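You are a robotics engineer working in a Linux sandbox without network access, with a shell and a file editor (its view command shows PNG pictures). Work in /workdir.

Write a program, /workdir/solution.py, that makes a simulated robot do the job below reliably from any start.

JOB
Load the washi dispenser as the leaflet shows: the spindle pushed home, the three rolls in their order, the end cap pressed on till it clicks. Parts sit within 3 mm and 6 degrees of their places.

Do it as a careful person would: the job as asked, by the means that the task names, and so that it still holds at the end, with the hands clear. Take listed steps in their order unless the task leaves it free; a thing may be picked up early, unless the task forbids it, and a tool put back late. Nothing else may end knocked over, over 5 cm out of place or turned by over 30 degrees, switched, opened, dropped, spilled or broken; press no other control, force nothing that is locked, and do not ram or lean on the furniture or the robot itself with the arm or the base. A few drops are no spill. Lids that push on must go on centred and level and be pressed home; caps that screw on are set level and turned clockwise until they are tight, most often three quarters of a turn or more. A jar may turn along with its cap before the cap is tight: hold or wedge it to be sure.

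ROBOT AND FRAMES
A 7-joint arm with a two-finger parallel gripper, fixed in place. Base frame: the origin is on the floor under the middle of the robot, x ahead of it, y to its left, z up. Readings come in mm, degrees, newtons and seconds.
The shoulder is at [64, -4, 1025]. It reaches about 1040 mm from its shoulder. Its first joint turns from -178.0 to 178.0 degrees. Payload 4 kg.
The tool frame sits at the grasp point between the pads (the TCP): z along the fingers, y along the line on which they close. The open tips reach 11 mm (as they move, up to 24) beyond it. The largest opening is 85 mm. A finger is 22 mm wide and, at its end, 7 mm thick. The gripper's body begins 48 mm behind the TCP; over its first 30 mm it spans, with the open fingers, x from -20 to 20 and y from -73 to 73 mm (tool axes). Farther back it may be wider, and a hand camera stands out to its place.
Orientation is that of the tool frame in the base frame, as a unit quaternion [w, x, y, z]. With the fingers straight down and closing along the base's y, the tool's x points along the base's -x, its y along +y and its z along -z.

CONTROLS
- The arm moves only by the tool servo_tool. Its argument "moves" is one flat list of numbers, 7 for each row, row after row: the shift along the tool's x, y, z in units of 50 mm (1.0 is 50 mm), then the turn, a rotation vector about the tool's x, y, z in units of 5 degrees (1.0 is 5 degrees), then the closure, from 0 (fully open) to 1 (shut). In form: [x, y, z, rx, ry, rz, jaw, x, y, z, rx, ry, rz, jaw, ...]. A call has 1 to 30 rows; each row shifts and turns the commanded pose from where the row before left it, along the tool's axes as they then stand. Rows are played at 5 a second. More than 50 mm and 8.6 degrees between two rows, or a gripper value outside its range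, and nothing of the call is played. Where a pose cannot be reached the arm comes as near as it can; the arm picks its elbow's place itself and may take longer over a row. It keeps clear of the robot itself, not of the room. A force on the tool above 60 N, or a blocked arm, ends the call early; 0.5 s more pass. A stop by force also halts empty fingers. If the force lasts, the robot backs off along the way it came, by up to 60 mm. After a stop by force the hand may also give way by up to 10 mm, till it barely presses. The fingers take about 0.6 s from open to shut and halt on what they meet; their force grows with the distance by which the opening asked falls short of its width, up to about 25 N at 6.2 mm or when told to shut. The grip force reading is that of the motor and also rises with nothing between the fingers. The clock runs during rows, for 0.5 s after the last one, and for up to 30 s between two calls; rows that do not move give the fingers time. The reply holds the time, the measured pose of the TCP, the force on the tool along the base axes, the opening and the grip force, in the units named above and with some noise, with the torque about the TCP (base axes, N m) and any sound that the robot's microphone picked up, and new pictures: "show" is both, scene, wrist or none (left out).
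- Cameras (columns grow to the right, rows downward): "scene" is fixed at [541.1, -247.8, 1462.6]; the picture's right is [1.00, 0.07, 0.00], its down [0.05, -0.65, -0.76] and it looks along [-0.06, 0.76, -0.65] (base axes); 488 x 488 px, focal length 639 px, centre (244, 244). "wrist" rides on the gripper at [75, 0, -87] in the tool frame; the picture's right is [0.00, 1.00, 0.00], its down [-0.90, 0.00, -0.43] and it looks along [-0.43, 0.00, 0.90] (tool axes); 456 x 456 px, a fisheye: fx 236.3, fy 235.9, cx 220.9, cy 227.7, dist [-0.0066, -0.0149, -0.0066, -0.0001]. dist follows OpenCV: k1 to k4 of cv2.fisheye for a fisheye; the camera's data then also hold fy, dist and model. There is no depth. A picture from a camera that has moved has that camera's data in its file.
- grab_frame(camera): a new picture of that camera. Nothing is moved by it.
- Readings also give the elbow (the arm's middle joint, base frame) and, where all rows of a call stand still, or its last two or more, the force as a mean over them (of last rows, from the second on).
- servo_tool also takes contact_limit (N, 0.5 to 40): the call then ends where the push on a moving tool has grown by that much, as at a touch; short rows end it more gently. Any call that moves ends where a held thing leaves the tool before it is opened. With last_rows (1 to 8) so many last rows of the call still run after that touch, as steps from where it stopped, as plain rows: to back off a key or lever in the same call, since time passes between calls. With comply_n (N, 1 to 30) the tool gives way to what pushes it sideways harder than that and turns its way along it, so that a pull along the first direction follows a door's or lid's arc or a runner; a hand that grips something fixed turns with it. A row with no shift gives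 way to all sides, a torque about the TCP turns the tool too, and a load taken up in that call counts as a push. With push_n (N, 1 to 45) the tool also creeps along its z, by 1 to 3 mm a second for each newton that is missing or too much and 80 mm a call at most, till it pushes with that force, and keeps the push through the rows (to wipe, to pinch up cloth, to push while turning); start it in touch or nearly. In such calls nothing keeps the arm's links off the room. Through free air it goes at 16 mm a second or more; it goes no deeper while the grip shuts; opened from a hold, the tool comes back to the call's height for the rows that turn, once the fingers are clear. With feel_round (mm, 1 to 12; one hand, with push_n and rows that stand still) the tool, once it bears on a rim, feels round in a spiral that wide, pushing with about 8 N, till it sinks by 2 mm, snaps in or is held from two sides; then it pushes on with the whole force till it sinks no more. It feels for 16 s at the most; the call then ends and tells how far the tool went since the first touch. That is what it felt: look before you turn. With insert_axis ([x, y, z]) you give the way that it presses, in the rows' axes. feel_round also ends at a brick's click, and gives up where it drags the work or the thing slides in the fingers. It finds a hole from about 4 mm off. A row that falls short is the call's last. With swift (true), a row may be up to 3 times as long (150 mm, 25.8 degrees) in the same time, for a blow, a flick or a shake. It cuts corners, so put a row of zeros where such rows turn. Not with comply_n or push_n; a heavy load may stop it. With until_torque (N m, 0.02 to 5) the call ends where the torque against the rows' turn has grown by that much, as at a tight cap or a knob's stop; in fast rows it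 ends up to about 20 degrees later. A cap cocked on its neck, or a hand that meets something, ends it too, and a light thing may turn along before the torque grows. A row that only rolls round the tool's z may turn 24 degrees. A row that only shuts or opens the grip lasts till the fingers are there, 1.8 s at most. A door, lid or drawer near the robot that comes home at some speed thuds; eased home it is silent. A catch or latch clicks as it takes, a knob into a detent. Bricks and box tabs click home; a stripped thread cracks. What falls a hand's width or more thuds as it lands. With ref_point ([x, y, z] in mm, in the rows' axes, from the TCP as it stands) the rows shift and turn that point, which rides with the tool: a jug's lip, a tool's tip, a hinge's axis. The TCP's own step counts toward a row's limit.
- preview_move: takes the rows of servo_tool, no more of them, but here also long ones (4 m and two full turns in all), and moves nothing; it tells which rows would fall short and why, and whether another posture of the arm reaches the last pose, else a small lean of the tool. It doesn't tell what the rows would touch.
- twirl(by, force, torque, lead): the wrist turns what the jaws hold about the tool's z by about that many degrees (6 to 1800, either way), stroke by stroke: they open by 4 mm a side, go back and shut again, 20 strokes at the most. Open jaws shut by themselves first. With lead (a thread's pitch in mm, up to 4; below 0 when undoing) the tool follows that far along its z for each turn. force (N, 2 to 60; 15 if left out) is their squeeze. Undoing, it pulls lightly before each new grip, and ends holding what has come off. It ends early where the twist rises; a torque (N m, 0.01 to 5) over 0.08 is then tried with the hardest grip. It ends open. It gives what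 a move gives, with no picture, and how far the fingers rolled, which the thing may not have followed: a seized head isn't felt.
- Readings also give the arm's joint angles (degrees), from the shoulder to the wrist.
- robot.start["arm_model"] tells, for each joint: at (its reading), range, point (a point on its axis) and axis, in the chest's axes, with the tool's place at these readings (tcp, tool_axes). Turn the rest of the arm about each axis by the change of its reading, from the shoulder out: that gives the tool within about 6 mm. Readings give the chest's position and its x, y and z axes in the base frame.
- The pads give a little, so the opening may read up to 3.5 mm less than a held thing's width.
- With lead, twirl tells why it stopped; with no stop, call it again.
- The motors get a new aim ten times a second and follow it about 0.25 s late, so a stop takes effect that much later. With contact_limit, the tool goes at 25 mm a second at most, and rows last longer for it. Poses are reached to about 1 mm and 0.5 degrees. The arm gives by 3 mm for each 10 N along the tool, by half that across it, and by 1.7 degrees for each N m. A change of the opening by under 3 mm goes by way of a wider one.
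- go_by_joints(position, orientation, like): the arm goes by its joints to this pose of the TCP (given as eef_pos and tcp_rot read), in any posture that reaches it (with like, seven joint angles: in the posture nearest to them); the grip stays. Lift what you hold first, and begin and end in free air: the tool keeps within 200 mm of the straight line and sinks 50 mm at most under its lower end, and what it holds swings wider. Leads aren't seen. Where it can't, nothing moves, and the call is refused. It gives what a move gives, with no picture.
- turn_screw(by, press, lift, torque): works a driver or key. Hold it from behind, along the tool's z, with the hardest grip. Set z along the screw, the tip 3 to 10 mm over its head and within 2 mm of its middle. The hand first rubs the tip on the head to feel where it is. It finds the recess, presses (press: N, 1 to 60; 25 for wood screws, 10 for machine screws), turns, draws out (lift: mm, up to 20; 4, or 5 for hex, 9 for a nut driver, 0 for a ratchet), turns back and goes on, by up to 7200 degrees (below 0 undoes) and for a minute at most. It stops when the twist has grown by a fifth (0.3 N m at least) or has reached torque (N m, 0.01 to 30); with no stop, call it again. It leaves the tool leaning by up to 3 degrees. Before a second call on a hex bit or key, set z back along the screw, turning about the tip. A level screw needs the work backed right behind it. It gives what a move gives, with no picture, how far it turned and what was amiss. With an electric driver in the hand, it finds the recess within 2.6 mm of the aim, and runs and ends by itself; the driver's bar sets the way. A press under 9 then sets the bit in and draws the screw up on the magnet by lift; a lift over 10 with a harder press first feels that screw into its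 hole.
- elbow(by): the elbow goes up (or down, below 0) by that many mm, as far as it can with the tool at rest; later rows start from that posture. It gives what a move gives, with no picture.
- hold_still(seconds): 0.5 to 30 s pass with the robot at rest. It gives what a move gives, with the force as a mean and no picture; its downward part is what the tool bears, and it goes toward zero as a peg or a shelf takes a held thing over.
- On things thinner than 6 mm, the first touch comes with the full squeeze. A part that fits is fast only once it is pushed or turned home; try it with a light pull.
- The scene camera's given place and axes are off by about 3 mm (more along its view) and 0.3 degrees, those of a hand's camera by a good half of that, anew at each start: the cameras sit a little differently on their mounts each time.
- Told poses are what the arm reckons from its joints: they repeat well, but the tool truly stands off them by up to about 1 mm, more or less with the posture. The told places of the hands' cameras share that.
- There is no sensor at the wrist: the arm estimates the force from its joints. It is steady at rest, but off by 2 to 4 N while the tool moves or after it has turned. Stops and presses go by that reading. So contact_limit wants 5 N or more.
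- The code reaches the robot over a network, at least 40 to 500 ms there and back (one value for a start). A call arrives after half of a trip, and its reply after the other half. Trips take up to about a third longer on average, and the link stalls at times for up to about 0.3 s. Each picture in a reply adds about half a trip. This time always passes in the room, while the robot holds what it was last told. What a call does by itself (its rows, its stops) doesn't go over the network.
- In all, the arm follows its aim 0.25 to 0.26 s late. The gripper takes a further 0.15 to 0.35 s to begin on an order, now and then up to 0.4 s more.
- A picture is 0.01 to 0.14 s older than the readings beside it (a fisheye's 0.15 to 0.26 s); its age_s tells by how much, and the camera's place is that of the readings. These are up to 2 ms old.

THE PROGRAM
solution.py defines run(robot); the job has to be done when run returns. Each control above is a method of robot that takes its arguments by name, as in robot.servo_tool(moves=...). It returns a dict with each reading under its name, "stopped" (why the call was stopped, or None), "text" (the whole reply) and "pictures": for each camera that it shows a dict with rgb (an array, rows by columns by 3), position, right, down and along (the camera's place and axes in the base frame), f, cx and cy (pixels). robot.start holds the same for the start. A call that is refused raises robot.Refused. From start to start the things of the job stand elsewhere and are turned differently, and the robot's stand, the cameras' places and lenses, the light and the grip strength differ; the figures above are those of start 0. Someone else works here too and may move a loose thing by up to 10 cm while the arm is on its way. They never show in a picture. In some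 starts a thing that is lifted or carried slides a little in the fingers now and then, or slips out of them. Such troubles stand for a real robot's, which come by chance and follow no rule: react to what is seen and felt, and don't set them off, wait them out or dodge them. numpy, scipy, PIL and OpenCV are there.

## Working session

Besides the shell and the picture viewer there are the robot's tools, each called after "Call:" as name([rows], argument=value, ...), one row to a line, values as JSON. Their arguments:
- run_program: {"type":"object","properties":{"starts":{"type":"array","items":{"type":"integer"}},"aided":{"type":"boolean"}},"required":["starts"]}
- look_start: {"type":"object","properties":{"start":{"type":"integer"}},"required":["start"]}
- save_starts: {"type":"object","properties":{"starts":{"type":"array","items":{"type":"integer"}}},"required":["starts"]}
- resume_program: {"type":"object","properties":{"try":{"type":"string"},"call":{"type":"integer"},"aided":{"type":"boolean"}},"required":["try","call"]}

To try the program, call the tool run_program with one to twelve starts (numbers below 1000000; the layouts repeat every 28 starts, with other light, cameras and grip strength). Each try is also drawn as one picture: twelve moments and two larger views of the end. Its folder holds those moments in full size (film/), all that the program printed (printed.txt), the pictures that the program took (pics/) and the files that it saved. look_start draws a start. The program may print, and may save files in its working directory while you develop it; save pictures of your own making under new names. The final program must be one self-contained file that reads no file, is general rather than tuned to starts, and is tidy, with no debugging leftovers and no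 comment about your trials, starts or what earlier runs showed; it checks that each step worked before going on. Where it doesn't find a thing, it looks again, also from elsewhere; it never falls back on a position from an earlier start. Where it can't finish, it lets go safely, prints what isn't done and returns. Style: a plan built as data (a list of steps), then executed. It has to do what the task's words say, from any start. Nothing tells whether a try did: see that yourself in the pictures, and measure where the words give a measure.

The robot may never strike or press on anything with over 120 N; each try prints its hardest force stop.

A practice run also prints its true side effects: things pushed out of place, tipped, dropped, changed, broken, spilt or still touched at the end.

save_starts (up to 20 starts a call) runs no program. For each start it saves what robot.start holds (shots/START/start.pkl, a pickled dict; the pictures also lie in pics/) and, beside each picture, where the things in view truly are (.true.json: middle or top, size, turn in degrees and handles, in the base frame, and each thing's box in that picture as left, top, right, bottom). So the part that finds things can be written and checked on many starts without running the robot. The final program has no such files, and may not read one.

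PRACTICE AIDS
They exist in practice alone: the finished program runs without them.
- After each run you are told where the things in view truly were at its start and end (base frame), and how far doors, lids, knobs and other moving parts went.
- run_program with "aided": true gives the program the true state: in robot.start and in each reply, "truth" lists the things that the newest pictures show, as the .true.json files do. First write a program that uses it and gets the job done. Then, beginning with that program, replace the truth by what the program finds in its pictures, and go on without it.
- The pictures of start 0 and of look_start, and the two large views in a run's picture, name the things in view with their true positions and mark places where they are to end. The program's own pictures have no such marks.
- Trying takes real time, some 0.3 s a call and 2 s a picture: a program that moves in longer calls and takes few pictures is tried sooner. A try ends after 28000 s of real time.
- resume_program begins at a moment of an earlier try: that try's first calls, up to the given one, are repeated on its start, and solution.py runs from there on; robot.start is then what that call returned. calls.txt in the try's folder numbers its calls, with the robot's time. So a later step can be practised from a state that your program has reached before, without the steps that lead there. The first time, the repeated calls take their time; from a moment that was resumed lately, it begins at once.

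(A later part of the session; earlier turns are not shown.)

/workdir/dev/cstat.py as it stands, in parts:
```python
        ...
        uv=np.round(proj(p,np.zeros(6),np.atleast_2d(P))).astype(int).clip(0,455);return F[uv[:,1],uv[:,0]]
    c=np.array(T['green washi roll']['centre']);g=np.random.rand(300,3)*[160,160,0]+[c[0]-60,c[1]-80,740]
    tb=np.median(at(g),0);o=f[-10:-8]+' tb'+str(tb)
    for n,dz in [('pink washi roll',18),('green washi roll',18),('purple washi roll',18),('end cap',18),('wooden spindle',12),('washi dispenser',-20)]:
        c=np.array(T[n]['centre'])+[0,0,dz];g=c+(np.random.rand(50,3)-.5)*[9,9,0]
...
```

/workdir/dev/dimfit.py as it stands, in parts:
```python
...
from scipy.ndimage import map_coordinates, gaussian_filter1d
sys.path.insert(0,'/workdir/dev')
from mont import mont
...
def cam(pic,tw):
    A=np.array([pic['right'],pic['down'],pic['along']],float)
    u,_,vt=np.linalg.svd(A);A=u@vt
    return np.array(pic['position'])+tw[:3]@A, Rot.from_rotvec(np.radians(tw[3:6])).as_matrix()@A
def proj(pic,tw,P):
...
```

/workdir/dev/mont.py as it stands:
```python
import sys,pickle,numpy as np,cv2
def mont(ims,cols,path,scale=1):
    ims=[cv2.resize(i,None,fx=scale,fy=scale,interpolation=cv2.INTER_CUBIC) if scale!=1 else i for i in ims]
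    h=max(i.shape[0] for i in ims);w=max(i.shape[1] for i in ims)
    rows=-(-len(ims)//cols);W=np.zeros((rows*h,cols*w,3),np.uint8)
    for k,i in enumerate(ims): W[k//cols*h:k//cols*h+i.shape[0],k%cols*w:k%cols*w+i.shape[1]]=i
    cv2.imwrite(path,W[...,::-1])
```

View /workdir/v/a.png

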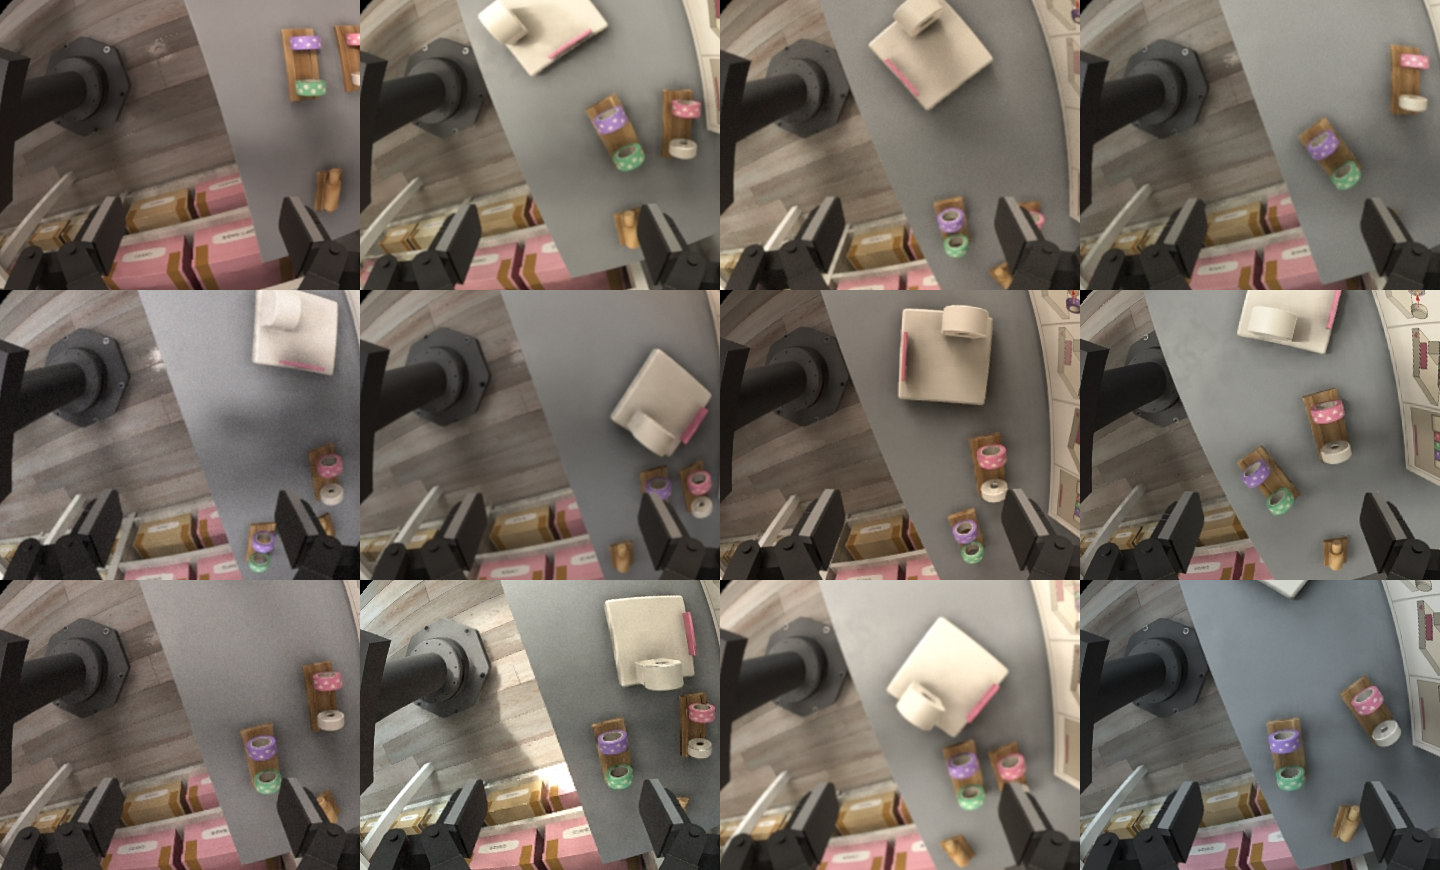

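```bash
mkdir -p /workdir/src; cd /workdir; cat > src/a_geom.py <<'EOF'
"""Load the washi dispenser: spindle, pink, green and purple roll, end cap.

Lengths are in mm and angles in degrees; a pose is a 4 x 4 matrix. Each part has its axis along
its own x, which points away from the dispenser's tower once the part is in place. The
dispenser's frame sits in the mouth of its socket, so that every place is a point on its x axis.
"""
from dataclasses import dataclass, field
from functools import cached_property

import cv2
import numpy as np
from scipy.spatial.transform import Rotation

X, Y, Z = np.eye(3)
TABLE = 740.0          # height of the table top
SOCKET_HEIGHT = 58.0   # of the socket's axis over the table
BASE_HEIGHT = 20.0     # of the dispenser's base plate


# ---------------------------------------------------------------- poses

def unit(v):
    return v / (np.linalg.norm(v, axis=-1, keepdims=True) + 1e-12)


def level(v):
    """The horizontal direction of v."""
    return unit(v * (1, 1, 0))


def heading(angle):
    return np.array([np.cos(np.radians(angle)), np.sin(np.radians(angle)), 0.0])


def bearing(v):
    return np.degrees(np.arctan2(v[1], v[0]))


def wrap(angle):
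    return (angle + 180) % 360 - 180


def turn(rotation_vector):
    return Rotation.from_rotvec(rotation_vector, degrees=True).as_matrix()


def turn_between(a, b):
    """The rotation vector, in the axes of pose a, that leads to the axes of pose b."""
    return Rotation.from_matrix(a[:3, :3].T @ b[:3, :3]).as_rotvec(degrees=True)


def make_pose(position=(0, 0, 0), axes=np.eye(3)):
    pose = np.eye(4)
    pose[:3, :3], pose[:3, 3] = axes, position
    return pose


def axis_pose(position, axis, up=Z):
    """A pose with its x along axis and its z as near to up as may be."""
    side = unit(np.cross(up, axis))
    return make_pose(position, np.column_stack([axis, side, np.cross(axis, side)]))


def nudge(six):
    """The pose that a shift (three numbers) and a rotation vector (three more) stand for."""
    return make_pose(six[:3], turn(six[3:]))


def shifted(pose, by):
    return make_pose(pose[:3, 3] + by, pose[:3, :3])


def carry(pose, points):
    return points @ pose[:3, :3].T + pose[:3, 3]


inverse = np.linalg.inv


# ---------------------------------------------------------------- shapes

def line(a, b, spacing):
    """Points along a straight edge, and the edge's direction at each."""
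    a, b = np.array(a, float), np.array(b, float)
    count = max(2, int(np.linalg.norm(b - a) / spacing))
    points = a + (b - a) * ((np.arange(count) + 1) / (count + 1))[:, None]
    return points, np.tile(unit(b - a), (count, 1))


def circle(x, radius, arc=(0, 360), spacing=2.0):
    """Points along a circle round the x axis, and its direction at each."""
    count = int(np.radians(arc[1] - arc[0]) * radius / spacing)
    a = np.radians(arc[0] + (arc[1] - arc[0]) * (np.arange(count) + 0.5) / count)
    return (np.column_stack([np.full(count, x), radius * np.cos(a), radius * np.sin(a)]),
            np.column_stack([0 * a, -np.sin(a), np.cos(a)]))


def slab(start, step, low, high):
    """Where rays enter and leave the space between two planes."""
    step = np.where(np.abs(step) < 1e-9, 1e-9, step)
    a, b = (low - start) / step, (high - start) / step
    return np.minimum(a, b), np.maximum(a, b)


SKIN = 0.3  # solids hide what lies deeper in or behind them than this


@dataclass
class Block:
    low: tuple
    high: tuple

    def hides(self, points, eye):
        enter, leave = slab(points, eye - points, np.add(self.low, SKIN), np.subtract(self.high, SKIN))
        return np.maximum(enter.max(1), 0) < np.minimum(leave.min(1), 1)

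    def edges(self, spacing, along=(0, 1, 2)):
        ends = np.array([self.low, self.high], float)
        corners = [np.array([i, j, k]) for i in (0, 1) for j in (0, 1) for k in (0, 1)]
        return [line(ends[c, range(3)], ends[c + np.eye(3, dtype=int)[axis], range(3)], spacing)
                for axis in along for c in corners if not c[axis]]


@dataclass
class Rod:
    """A cylinder round the x axis, with a through bore or without."""
    x0: float
    x1: float
    radius: float
    bore: float = 0.0

    def hides(self, points, eye):
        step = eye - points
        enter, leave = slab(points[:, 0], step[:, 0], self.x0 + SKIN, self.x1 - SKIN)
        enter, leave = np.maximum(enter, 0), np.minimum(leave, 1)
        p, d = points[:, 1:], step[:, 1:]
        nearest = np.clip(-(p * d).sum(1) / ((d * d).sum(1) + 1e-9), enter, leave)
        near, first, last = (np.linalg.norm(p + d * t[:, None], axis=1) for t in (nearest, enter, leave))
        return (enter < leave) & (near < self.radius - SKIN) & (np.maximum(first, last) > self.bore)

    def flanks(self, eye):
        """The two straight lines that bound the rod as seen from eye."""
        distance = np.hypot(eye[1], eye[2])
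        if distance < 1.5 * self.radius:
            return []
        angles = np.arctan2(eye[2], eye[1]) + np.array([1, -1]) * np.arccos(self.radius / distance)
        return [line((self.x0, y, z), (self.x1, y, z), 2.0)
                for y, z in self.radius * np.column_stack([np.cos(angles), np.sin(angles)])]

    def skin(self):
        """Points spread over the rod's side."""
        count = max(2, int((self.x1 - self.x0) / 6))
        return np.vstack([circle(x, self.radius, spacing=4.0)[0]
                          for x in np.linspace(self.x0 + 2.5, self.x1 - 2.5, count)])


@dataclass(eq=False)
class Shape:
    name: str
    solids: list
    edges: list                                  # (points, directions) of each sharp edge
    patches: dict = field(default_factory=dict)  # colour: points on the surface that have it
    shading: float = 0.6                         # weight of brightness, beside hue, in its edges

    def hides(self, points, eye):
        return np.any([solid.hides(points, eye) for solid in self.solids], axis=0)

    def outline(self, eye):
        """The edge points that face eye (given in the shape's frame), and their directions."""
        edges = self.edges + [e for s in self.solids if isinstance(s, Rod) for e in s.flanks(eye)]
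        points, directions = (np.vstack(part) for part in zip(*edges))
        seen = ~self.hides(points, eye)
        return points[seen], directions[seen]


def grid(xs, ys, zs):
    return np.stack(np.meshgrid(xs, ys, zs), -1).reshape(-1, 3).astype(float)


def roll_shape(colour):
    body = Rod(-7.5, 7.5, 19.0, bore=13.8)
    rims = [circle(x, r) for x in (-7.5, 7.5) for r in (19.0, 13.5)]
    faces = [circle(x, 16.3, spacing=4.0)[0] for x in (-7.5, 7.5)]
    return Shape(f"{colour} roll", [body], rims, {colour: np.vstack([body.skin(), *faces])}, shading=0.15)


def cap_shape():
    body = Rod(-7.3, 6.0, 19.0)
    rims = [circle(-7.3, 19.0), circle(6.0, 19.0), circle(-7.5, 5.2, spacing=1.5)]
    faces = [circle(x, 13.0, spacing=8.0)[0] for x in (-7.5, 7.5)]
    return Shape("end cap", [body], rims, {"white": np.vstack([body.skin(), *faces])})


def spindle_shape():
    tenon, body, peg = Rod(-19.5, 0.5, 8.0), Rod(0.0, 46.3, 12.0), Rod(46.0, 55.5, 5.0)
    rims = [circle(-19.5, 7.7), circle(0.0, 12.0), circle(46.3, 12.0), circle(55.6, 4.7, spacing=1.5)]
    return Shape("spindle", [tenon, body, peg], rims, {"wood": np.vstack([tenon.skin(), body.skin()])}, 0.4)


def dispenser_shape():
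    top = BASE_HEIGHT - SOCKET_HEIGHT
    base = Block((-29.3, -64.3, -SOCKET_HEIGHT), (79.3, 39.3, top - 0.7))
    blade = Block((0.3, -61.0, top - 1), (55.3, -57.0, top + 16))
    post = Block((-25.0, -19.5, top - 1), (0.0, 19.5, -10.0))
    head = Rod(-25.0, 0.0, 22.0)
    rims = [circle(-25.0, 22.0, (-20, 200)), circle(0.0, 22.0, (-20, 200)), circle(0.0, 8.2, spacing=1.5)]
    return Shape("dispenser", [base, blade, post, head],
                 base.edges(3.0, (0, 1)) + blade.edges(2.5, (0,)) + blade.edges(2.5, (2,)) + rims,
                 {"white": np.vstack([grid(range(-20, 75, 15), range(-48, 35, 15), [top]), head.skin()]),
                  "pink": grid(range(4, 55, 4), [-60.5, -57.5], [top + 16])})


def finger_tip(width):
    """How far the finger tips reach beyond the TCP at this opening."""
    return 11 + 57 * (np.sqrt(1 - (0.656 - (85 - width) / 114) ** 2) - 0.755)


def hand_shape(width):
    """The gripper in the tool frame; its edges are those of the two finger pads."""
    tip, half = finger_tip(width), width / 2
    solids, edges = [Block((-38, -45, -140), (38, 45, -50))], []
    for side in (1, -1):
        def block(x, y0, y1, z0, z1):
            return Block((-x, min(side * y0, side * y1), z0), (x, max(side * y0, side * y1), z1))
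        pad = block(11, half, half + 7, tip - 38, tip)
        solids += [pad, block(14, half + 6, half + 24, tip - 55, tip - 19),
                   block(20, min(half, 12) + 0.5 * max(half - 20, 0), 75, -80, tip - 42)]
        edges += pad.edges(2.0)
    return Shape("hand", solids, edges)


DISPENSER, SPINDLE, CAP = dispenser_shape(), spindle_shape(), cap_shape()
PINK, GREEN, PURPLE = (roll_shape(colour) for colour in ("pink", "green", "purple"))
EOF
cat > src/b_vision.py <<'EOF'


# ---------------------------------------------------------------- pictures

HUES = {"pink": (0.42, 0.12), "green": (-0.26, -0.19), "purple": (0.19, 0.36), "wood": (0.19, -0.31)}
EDGE_BINS = 8


def sample(image, pixels):
    """The image's values at pixels of any array shape, interpolated."""
    where = pixels.reshape(-1, pixels.shape[-2], 2).astype(np.float32)
    values = cv2.remap(image, where, None, cv2.INTER_LINEAR, borderMode=cv2.BORDER_REPLICATE)
    return values.reshape(pixels.shape[:-1] + image.shape[2:])


class View:
    """A picture of the hand camera, with the pose and the opening of the hand that took it."""

    def __init__(self, picture, tool, width, camera_shift=np.zeros(3)):
        self.rgb = picture["rgb"].astype(np.float32)
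        self.tool, self.hand = tool, hand_shape(width)
        axes = Rotation.from_matrix(np.column_stack([picture[k] for k in ("right", "down", "along")]))
        self.axes = axes.as_matrix()
        self.eye = picture["position"] + tool[:3, :3] @ camera_shift
        self.focal = np.array([picture["f"], picture["fy"]])
        self.centre = np.array([picture["cx"], picture["cy"]])
        self.lens = np.append(np.array(picture["dist"])[::-1], 1)

    def project(self, points):
        q = (points - self.eye) @ self.axes
        radius = np.hypot(q[:, 0], q[:, 1]) + 1e-9
        angle = np.arctan2(radius, q[:, 2])
        return self.centre + self.focal * q[:, :2] * (angle * np.polyval(self.lens, angle ** 2) / radius)[:, None]

    def on_plane(self, pixels, height):
        """Where the rays of these pixels meet a level plane; far away if they don't."""
        q = (pixels - self.centre) / self.focal
        radius = np.hypot(q[:, 0], q[:, 1]) + 1e-9
        angle = radius
        for _ in range(4):
            angle = radius / np.polyval(self.lens, np.minimum(angle, 1.2) ** 2)
        rays = np.column_stack([q * (np.sin(angle) / radius)[:, None], np.cos(angle)]) @ self.axes.T
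        return self.eye + rays * ((height - self.eye[2]) / np.minimum(rays[:, 2], -1e-3))[:, None]

    def shows(self, points, others=()):
        """Which points lie in the picture, hidden neither by the hand nor by others (shape, pose)."""
        pixels = self.project(points)
        seen = (np.linalg.norm(pixels - self.centre, axis=1) < 225) & (np.abs(pixels - 227.5) < 220).all(1)
        for shape, pose in [(self.hand, self.tool), *others]:
            back = inverse(pose)
            seen &= ~shape.hides(carry(back, points), carry(back, self.eye))
        return seen

    def outline(self, shape, pose, others=()):
        """A shape's visible edge points (own frame), their pixels and normals, and the share in view."""
        points, directions = shape.outline(carry(inverse(pose), self.eye))
        seen = self.shows(carry(pose, points), others)
        points, directions = points[seen], directions[seen]
        pixels = self.project(carry(pose, points))
        along = unit(self.project(carry(pose, points + 0.1 * directions)) - pixels)
        return points, pixels, along[:, ::-1] * (-1, 1), seen.mean()

    @cached_property
    def grey(self):
        """The colour of the table: that of the even, pale areas that fill most of the picture."""
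        smooth = cv2.GaussianBlur(self.rgb, (0, 0), 1.5)[30:300:3, 60:400:3].reshape(-1, 3) + 4
        hue = np.log(smooth[:, [0, 2]] / smooth[:, [1]])
        pale = smooth[(np.abs(hue) < 0.22).all(1) & (smooth.mean(1) > 45) & (smooth.max(1) < 250)]
        return np.median(pale / pale.mean(1, keepdims=True), axis=0) * np.percentile(pale.mean(1), 35)

    @cached_property
    def channels(self):
        """Brightness and two opponent colours, in units of the table's brightness."""
        r, g, b = np.moveaxis(self.rgb / self.grey.astype(np.float32), 2, 0)
        return np.dstack([(r + g + b) / 3, r - g, b - (r + g) / 2])

    @cached_property
    def colours(self):
        """For each colour, how surely each pixel has it (0 to 1)."""
        logs = np.log((cv2.GaussianBlur(self.rgb, (0, 0), 0.8) + 6) / (self.grey + 6)).astype(np.float32)
        hue, light = logs[..., [0, 2]] - logs[..., [1]], logs.mean(2)
        strength = np.linalg.norm(hue, axis=2) + 1e-6
        maps = {"white": np.clip(light / 0.3, 0, 1) * np.clip((0.27 - strength) / 0.1, 0, 1)}
        for name, wanted in HUES.items():
            likeness = np.clip((hue @ unit(np.array(wanted)) / strength - 0.84) / 0.09, 0, 1)
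            maps[name] = (likeness * np.clip((strength - 0.1) / 0.1, 0, 1)).astype(np.float32)
        return maps

    def edge_image(self, shading):
        return self.channels * np.float32([shading, 1, 1])

    def edge_maps(self, shading):
        """For each direction, how clear an edge across it is near each pixel (0 to 1)."""
        image = cv2.GaussianBlur(self.edge_image(shading), (0, 0), 0.9)
        dy, dx = np.gradient(image, axis=(0, 1))
        whole = np.sqrt((dx ** 2 + dy ** 2).sum(2)) + 1e-6
        maps = []
        for angle in np.arange(EDGE_BINS) * np.pi / EDGE_BINS:
            across = np.linalg.norm(dx * np.cos(angle) + dy * np.sin(angle), axis=2)
            maps.append((across / whole) ** 6 * across ** 2 / (across ** 2 + 0.022 ** 2))
        return np.array(maps, np.float32)


# ---------------------------------------------------------------- fitting shapes to pictures

def nearest_edges(image, pixels, normals, reach):
    """How far along each normal the clearest edge within reach lies, and whether there is one."""
    pitch = 0.25
    steps = np.arange(-reach - 2.5, reach + 2.6, pitch)
    across = pixels[:, None] + normals[:, None] * steps[:, None]
    along = (normals[:, ::-1] * (1, -1))[:, None]
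    profile = np.mean([sample(image, across + k * along) for k in (-1.2, 0, 1.2)], axis=0)
    offsets = np.arange(-8, 9) * pitch
    kernel = offsets * np.exp(-0.5 * (offsets / 0.7) ** 2)
    slope = np.linalg.norm(cv2.filter2D(profile, -1, kernel[None] / (kernel @ offsets)), axis=2)
    left, middle, right = slope[:, :-2], slope[:, 1:-1], slope[:, 2:]
    steps = steps[1:-1]
    peaks = (middle > left) & (middle >= right) & (np.abs(steps) <= reach) & (middle > 0.012)
    best = np.where(peaks, np.sqrt(middle) * np.exp(-(steps / reach) ** 2), 0).argmax(1)
    a, b, c, found = (v[np.arange(len(best)), best] for v in (left, middle, right, peaks))
    return steps[best] + pitch * np.clip(0.5 * (a - c) / (a - 2 * b + c - 1e-9), -1, 1), found


def fit(shape, views, guess, spread, others=(), reach=5.0, start=None):
    """Move a guessed pose till the shape's edges lie on those of the pictures.

    spread says how far off the guess may be, along and about the shape's own axes. The search
    begins at start, if given. Returns the pose and the share of its edges that the pictures show.
    """
    six = np.zeros(6)
    if start is not None:
        six = np.append(carry(inverse(guess), start[:3, 3]), turn_between(guess, start))
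    prior = np.diag(1 / np.square(spread))
    images = [view.edge_image(shape.shading) for view in views]
    support = 0.0
    for band in np.append(np.geomspace(reach, 1.5, 6), [1.5, 1.5]):
        pose = guess @ nudge(six)
        slopes, misses, count = [], [], 0
        for view, image in zip(views, images):
            points, pixels, normals, _ = view.outline(shape, pose, others)
            if len(points) < 8:
                continue
            offsets, found = nearest_edges(image, pixels, normals, band)
            moved = [view.project(carry(guess @ nudge(six + 0.01 * e), points)) for e in np.eye(6)]
            slopes.append(np.column_stack([((m - pixels) * normals).sum(1) / 0.01 for m in moved])[found])
            misses.append(offsets[found])
            count += len(points)
        if not count:
            return pose, 0.0
        slopes, misses, step = np.vstack(slopes), np.concatenate(misses), np.zeros(6)
        for _ in range(4):
            weighted = slopes.T / (1 + ((misses - slopes @ step) / (0.35 * band)) ** 2)
            step = np.linalg.solve(weighted @ slopes + prior, weighted @ misses - prior @ six)
        six = six + step
        support = (np.abs(misses - slopes @ step) < 0.8).sum() / count
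    return guess @ nudge(six), support


class Matcher:
    """Rates poses of one shape in one picture by its edges and colours."""

    def __init__(self, shape, view, others=()):
        self.shape, self.view, self.others = shape, view, others
        self.edges = view.edge_maps(shape.shading)

    def best_near(self, pose, radius=0):
        """The rating (None if out of view) and the pose after the best shift of up to radius pixels."""
        view, shape = self.view, self.shape
        _, pixels, normals, share = view.outline(shape, pose, self.others)
        if share < 0.6:
            return None, pose
        shifts = grid(range(-radius, radius + 1), range(-radius, radius + 1), [0])[:, :2].astype(int)

        def spots(at):
            return np.moveaxis(np.clip(np.rint(at).astype(int)[:, None] + shifts, 0, 455), 2, 0)[::-1]

        bins = np.rint(np.arctan2(normals[:, 1], normals[:, 0]) / np.pi * EDGE_BINS).astype(int) % EDGE_BINS
        rating = self.edges[(bins[:, None], *spots(pixels))].mean(0)
        for colour, points in shape.patches.items():
            points = carry(pose, points[~shape.hides(points, carry(inverse(pose), view.eye))])
            points = points[view.shows(points, self.others)]
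            if len(points):
                rating = rating * np.sqrt(view.colours[colour][tuple(spots(view.project(points)))].mean(0))
        best = rating.argmax()
        pixel = view.project(pose[None, :3, 3]) + shifts[best]
        return rating[best], make_pose(view.on_plane(pixel, pose[2, 3])[0], pose[:3, :3])
EOF
cat > dev/lib.py <<'EOF'
import sys,glob,pickle,numpy as np,cv2
sys.path.insert(0,'/workdir/dev')
from mont import mont
exec(''.join(open(f).read() for f in sorted(glob.glob('/workdir/src/*.py'))),globals())
np.set_printoptions(precision=2, suppress=True, linewidth=200)
def V(l,shift=np.zeros(3)): return View(l['pic'],make_pose(l['p'],l['R']),l['w'],shift)
def load(pat): return pickle.load(open(sorted(glob.glob(f'/workdir/runs/{pat}/log.pkl'))[-1],'rb'))
NAMES={DISPENSER:'washi dispenser',SPINDLE:'wooden spindle',PINK:'pink washi roll',GREEN:'green washi roll',PURPLE:'purple washi roll',CAP:'end cap'}
def tpose(T,sh):
    t=T[NAMES[sh]];c=np.array(t['centre'],float)
    if sh is DISPENSER: return axis_pose(c-25*heading(t['yaw'])+12.5*heading(t['yaw']+90)+Z*18,heading(t['yaw']))
    a=heading(t['yaw']-90)
    return axis_pose(c-a*(18 if sh is SPINDLE else 0),a)
def draw(v,items,box=None,S=3,others=(),size=None):
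    if box is None:
        c=v.project(items[0][1][None,:3,3])[0].astype(int);h=size or 60
        c=c.clip(h,455-h);box=[c[0]-h,c[1]-h,c[0]+h,c[1]+h]
    box=np.array(box)
    im=cv2.resize(v.rgb[box[1]:box[3],box[0]:box[2]].astype(np.uint8),None,fx=S,fy=S,interpolation=cv2.INTER_CUBIC)
    for sh,pose in items:
        _,uv,n,_=v.outline(sh,pose,others)
        if len(uv)<2: continue
        off,ok=nearest_edges(v.edge_image(sh.shading),uv,n,1.5)
        for q,k in zip(uv,ok&(abs(off)<.8)): cv2.circle(im,tuple(np.round((q-box[:2]+.5)*S-.5).astype(int)),1,(0,255,0) if k else (255,0,0),-1)
    return im
EOF
cat > dev/t1.py <<'EOF'
from lib import *
ims=[]
for pat,i in [('003*',1),('004*',10),('005*',0),('007*',8),('007*',2),('006*',2)]:
    l=load(pat)[i];v=V(l)
    if 1:
        pose,s=fit(v.hand,[v],v.tool,[3,3,3,.01,.01,.01],reach=6);print(l['w'],carry(inverse(v.tool),pose[:3,3]),s)
        h=v.hand
    im=draw(v,[(h,pose)],[80,230,370,400],2.5)
    for so in h.solids:
        for P,_ in so.edges(3):
            for q in v.project(carry(v.tool,P[~h.hides(P,carry(inverse(v.tool),v.eye))].reshape(-1,3))): cv2.circle(im,tuple(np.round((q-[80,230]+.5)*2.5-.5).astype(int)),0,(255,255,0),-1)
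    ims.append(im)
mont(ims,2,'/workdir/v/a.png')
EOF
python3 dev/t1.py
```

```text
85.2 [ 2.86 -0.06 -1.83] 0.6444444444444445
85.1 [ 0.88 -0.4  -1.96] 0.7222222222222222
58.1 [ 2.88 -0.16 -0.98] 0.5853658536585366
37.4 [ 1.8   0.09 -7.97] 0.609375
23.4 [-0.65 -0.6  -0.52] 0.5
0.0 [-0.15 -0.9  -0.16] 0.5714285714285714
```

View /workdir/v/a.png

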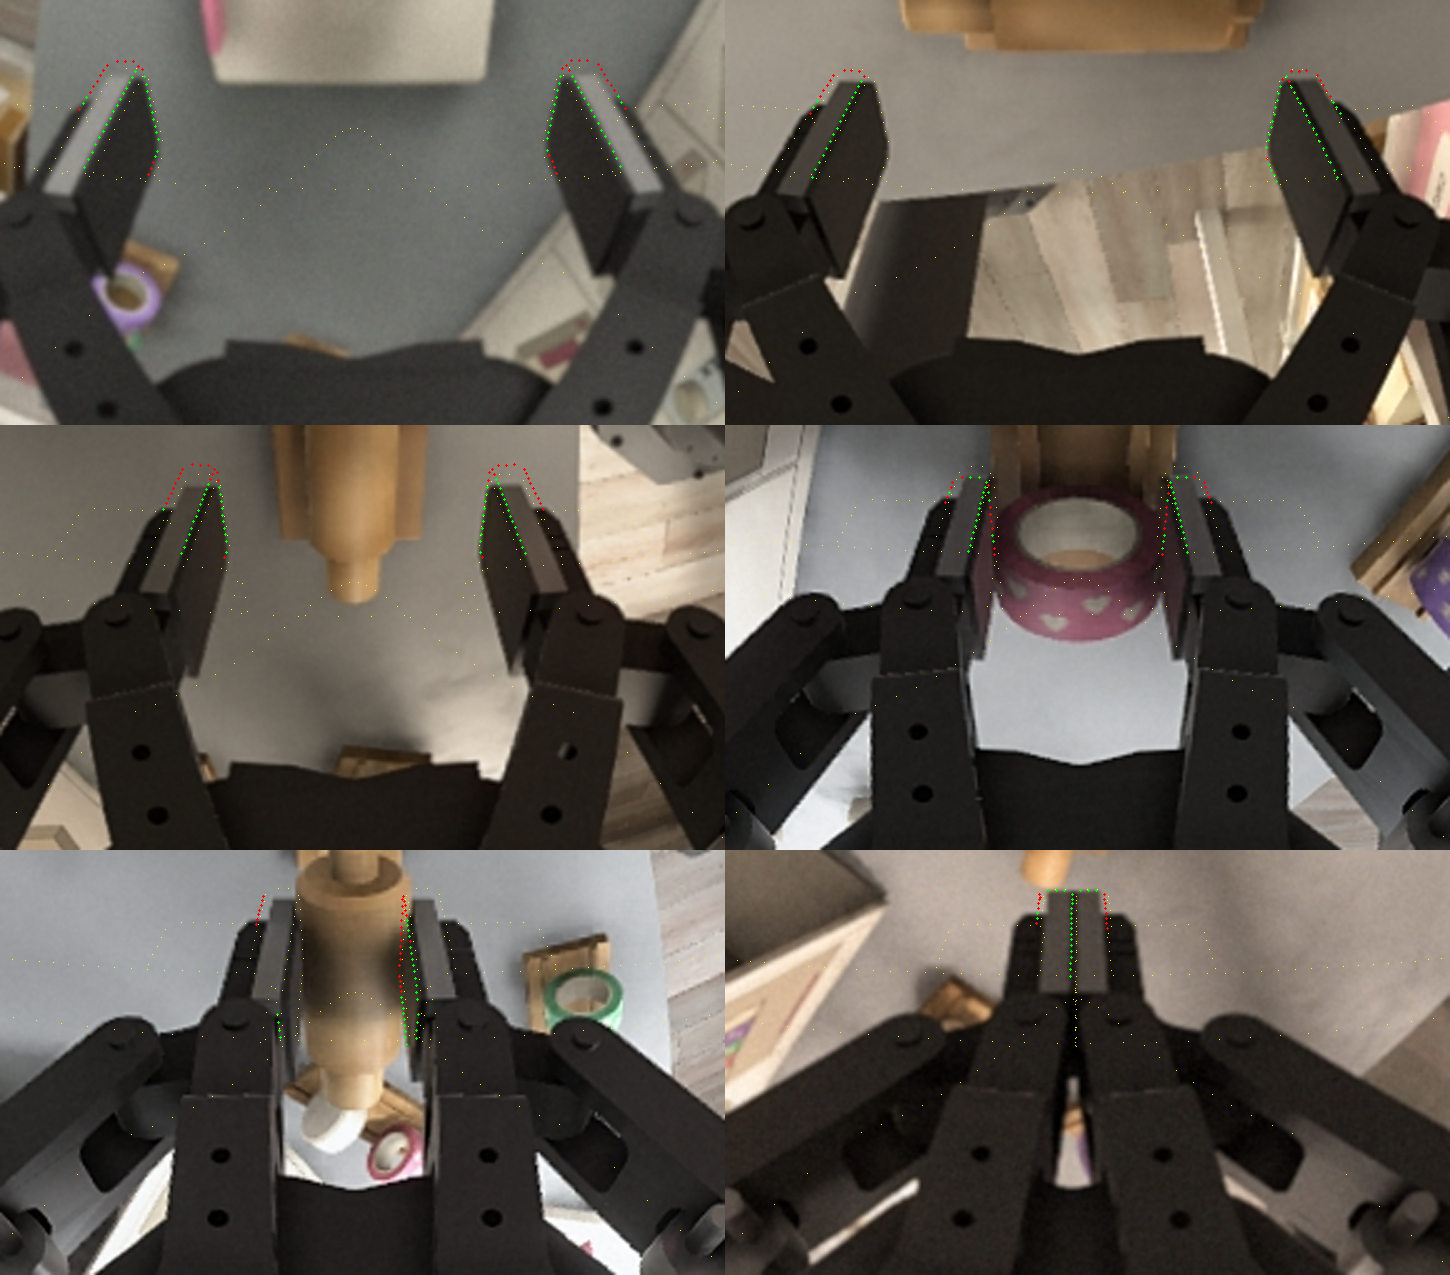

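```bash
cd /workdir; python3 - <<'EOF'
s=open('src/a_geom.py').read()
a=s.index('def finger_tip'); b=s.index('DISPENSER, SPINDLE')
s=s[:a]+'''def finger_tip(width):
    """How far the finger tips reach beyond the TCP at this opening."""
    return TIP0 + 57 * (np.sqrt(1 - (0.656 - (85 - width) / 114) ** 2) - 0.755)


def hand_shape(width):
    """The gripper in the tool frame; its edges are those of the pads' inner faces."""
    tip, half = finger_tip(width), width / 2
    solids, edges = [Block((-20, -45, -80), (20, 45, -48)), Block((-37, -45, -140), (37, 45, -68))], []
    for side in (1, -1):
        def block(x, y0, y1, z0, z1):
            return Block((-x, min(side * y0, side * y1), z0), (x, max(side * y0, side * y1), z1))
        solids += [block(11, half, half + 7, tip - 38, tip), block(11, half + 6, half + 16, tip - 40, tip - 15),
                   block(14, half, 75, tip - 55, tip - 38), block(19, 0.5 * half + 5, 75, -80, tip - 54)]
        y = side * half
        edges += [line((-11, y, tip), (11, y, tip), 1.5), line((11, y, tip), (11, y + side * 6, tip), 1.0),
                  line((-11, y, tip), (-11, y, tip - 30), 2.0), line((11, y, tip), (11, y, tip - 30), 3.0)]
    return Shape("hand", solids, edges)

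TIP0=8
'''+s[b:]
open('src/a_geom.py','w').write(s)
EOF
cat > dev/t1.py <<'EOF'
import lib
from lib import *
vs=[]
for s in range(28):
    d=pickle.load(open(f'/workdir/shots/{s}/start.pkl','rb'))
    q=d['tcp_rot'];vs.append([View(d['wrist'],make_pose(d['eef_pos'],Rotation.from_quat(q[1:]+q[:1]).as_matrix()),d['width'])])
for f in sorted(glob.glob('/workdir/runs/008*/log.pkl')):
    vs.append([V(l) for l in pickle.load(open(f,'rb'))[:3]])
for tip in [7,8,9,11]:
    lib.TIP0=tip;out=[];ims=[]
    for k,w in enumerate(vs):
        r=[]
        for v in w:
            v.hand=hand_shape(85.2)
            pose,s=fit(v.hand,[v],v.tool,[3,3,3,.01,.01,.01],reach=6);r.append([*carry(inverse(v.tool),pose[:3,3]),s])
        out.append(np.median(r,0))
        if tip==8 and len(w)>1: print(np.array(r).ravel())
        if k%5==0: ims.append(draw(v,[(v.hand,pose)],[90,240,350,350],2.5))
    out=np.array(out);print(tip,np.median(out,0),out.std(0))
    if tip==8: mont(ims,2,'/workdir/v/a.png')
EOF
python3 dev/t1.py
```

```text
Traceback (most recent call last):
  File "/workdir/dev/t1.py", line 6, in <module>
    q=d['tcp_rot'];vs.append([View(d['wrist'],make_pose(d['eef_pos'],Rotation.from_quat(q[1:]+q[:1]).as_matrix()),d['width'])])
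                                   ~^^^^^^^^^
KeyError: 'wrist'
```

View /workdir/v/a.png

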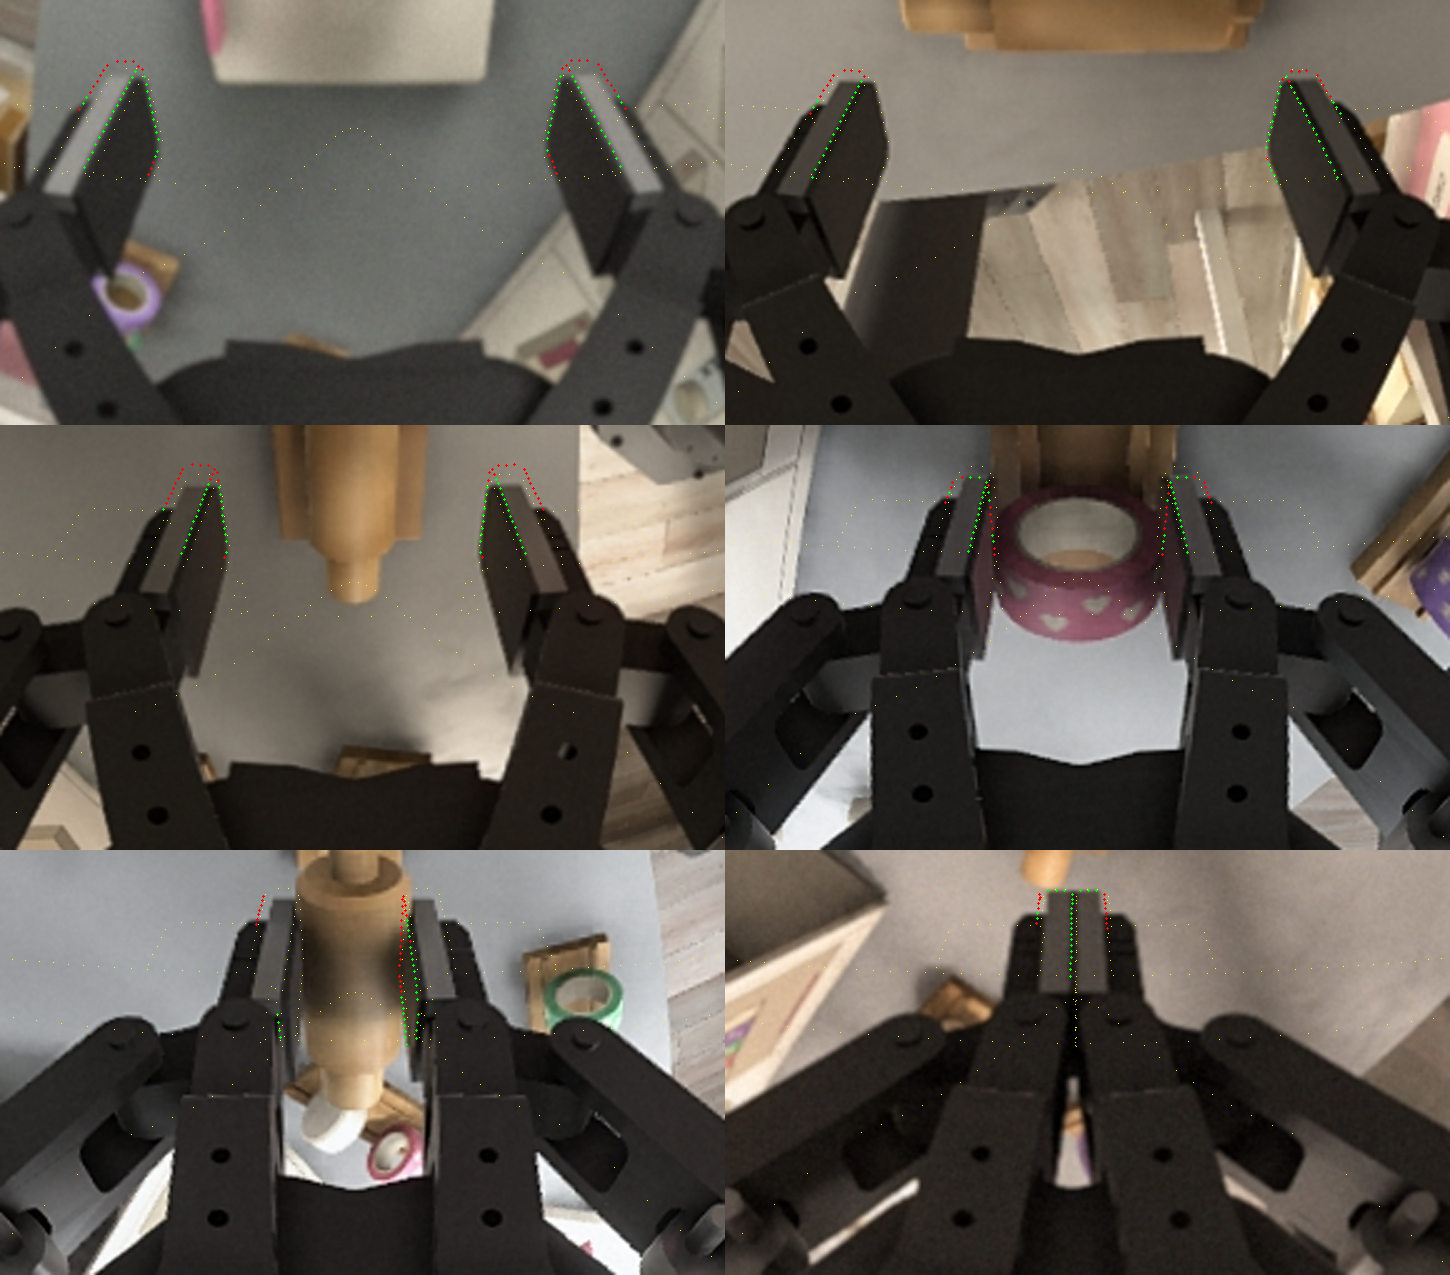

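```bash
cd /workdir; sed -i "s/d\['wrist'\]/d['pictures']['wrist']/" dev/t1.py; python3 dev/t1.py
```

```text
7 [ 1.54 -0.27  2.96  0.66] [1.63 1.38 3.05 0.08]
[3.58 0.43 3.94 0.66 1.61 0.18 3.98 0.67 3.09 0.47 3.98 0.64]
[ 1.21 -2.34 -1.23  0.68  1.24 -2.29 -0.8   0.65  5.32 -4.24 -5.01  0.72]
[ 1.77 -0.73  6.6   0.6   1.57 -0.76  6.59  0.69  1.93 -0.47  6.61  0.69]
[ 2.04  2.16 -1.34  0.58  2.11  2.45 -0.93  0.56  2.27  2.53 -1.65  0.6 ]
[ 1.69 -2.66 -1.55  0.58 -0.53 -1.54  1.87  0.43  1.37 -2.8  -2.    0.6 ]
[-1.35  0.86  3.88  0.72 -1.51  1.24  3.8   0.73 -1.3   0.7   3.69  0.77]
[ 4.4   2.15 -3.48  0.59  4.44  1.76 -4.49  0.58  4.24  1.75 -3.81  0.67]
[ 1.86  1.03 -4.86  0.63  0.58  0.29  0.1   0.7   1.66  1.43 -1.37  0.68]
[ 1.69 -0.82  3.28  0.68  3.45 -0.73  3.08  0.61  3.54 -0.57  3.14  0.67]
[2.41 0.66 4.59 0.64 1.24 0.92 4.76 0.59 1.66 1.02 4.5  0.53]
[ 0.22 -0.53  1.4   0.43 -0.71 -0.47  1.29  0.56  3.34 -2.13 -2.84  0.65]
[ 2.82  1.08 -1.21  0.63  3.18  0.94 -0.67  0.63  3.3   1.25 -4.2   0.6 ]
8 [ 1.46 -0.29  1.42  0.66] [1.67 1.42 3.1  0.08]
9 [ 1.52 -0.32  0.72  0.66] [1.69 1.42 3.02 0.08]
11 [ 1.65 -0.31 -2.63  0.66] [1.56 1.67 2.4  0.08]
```

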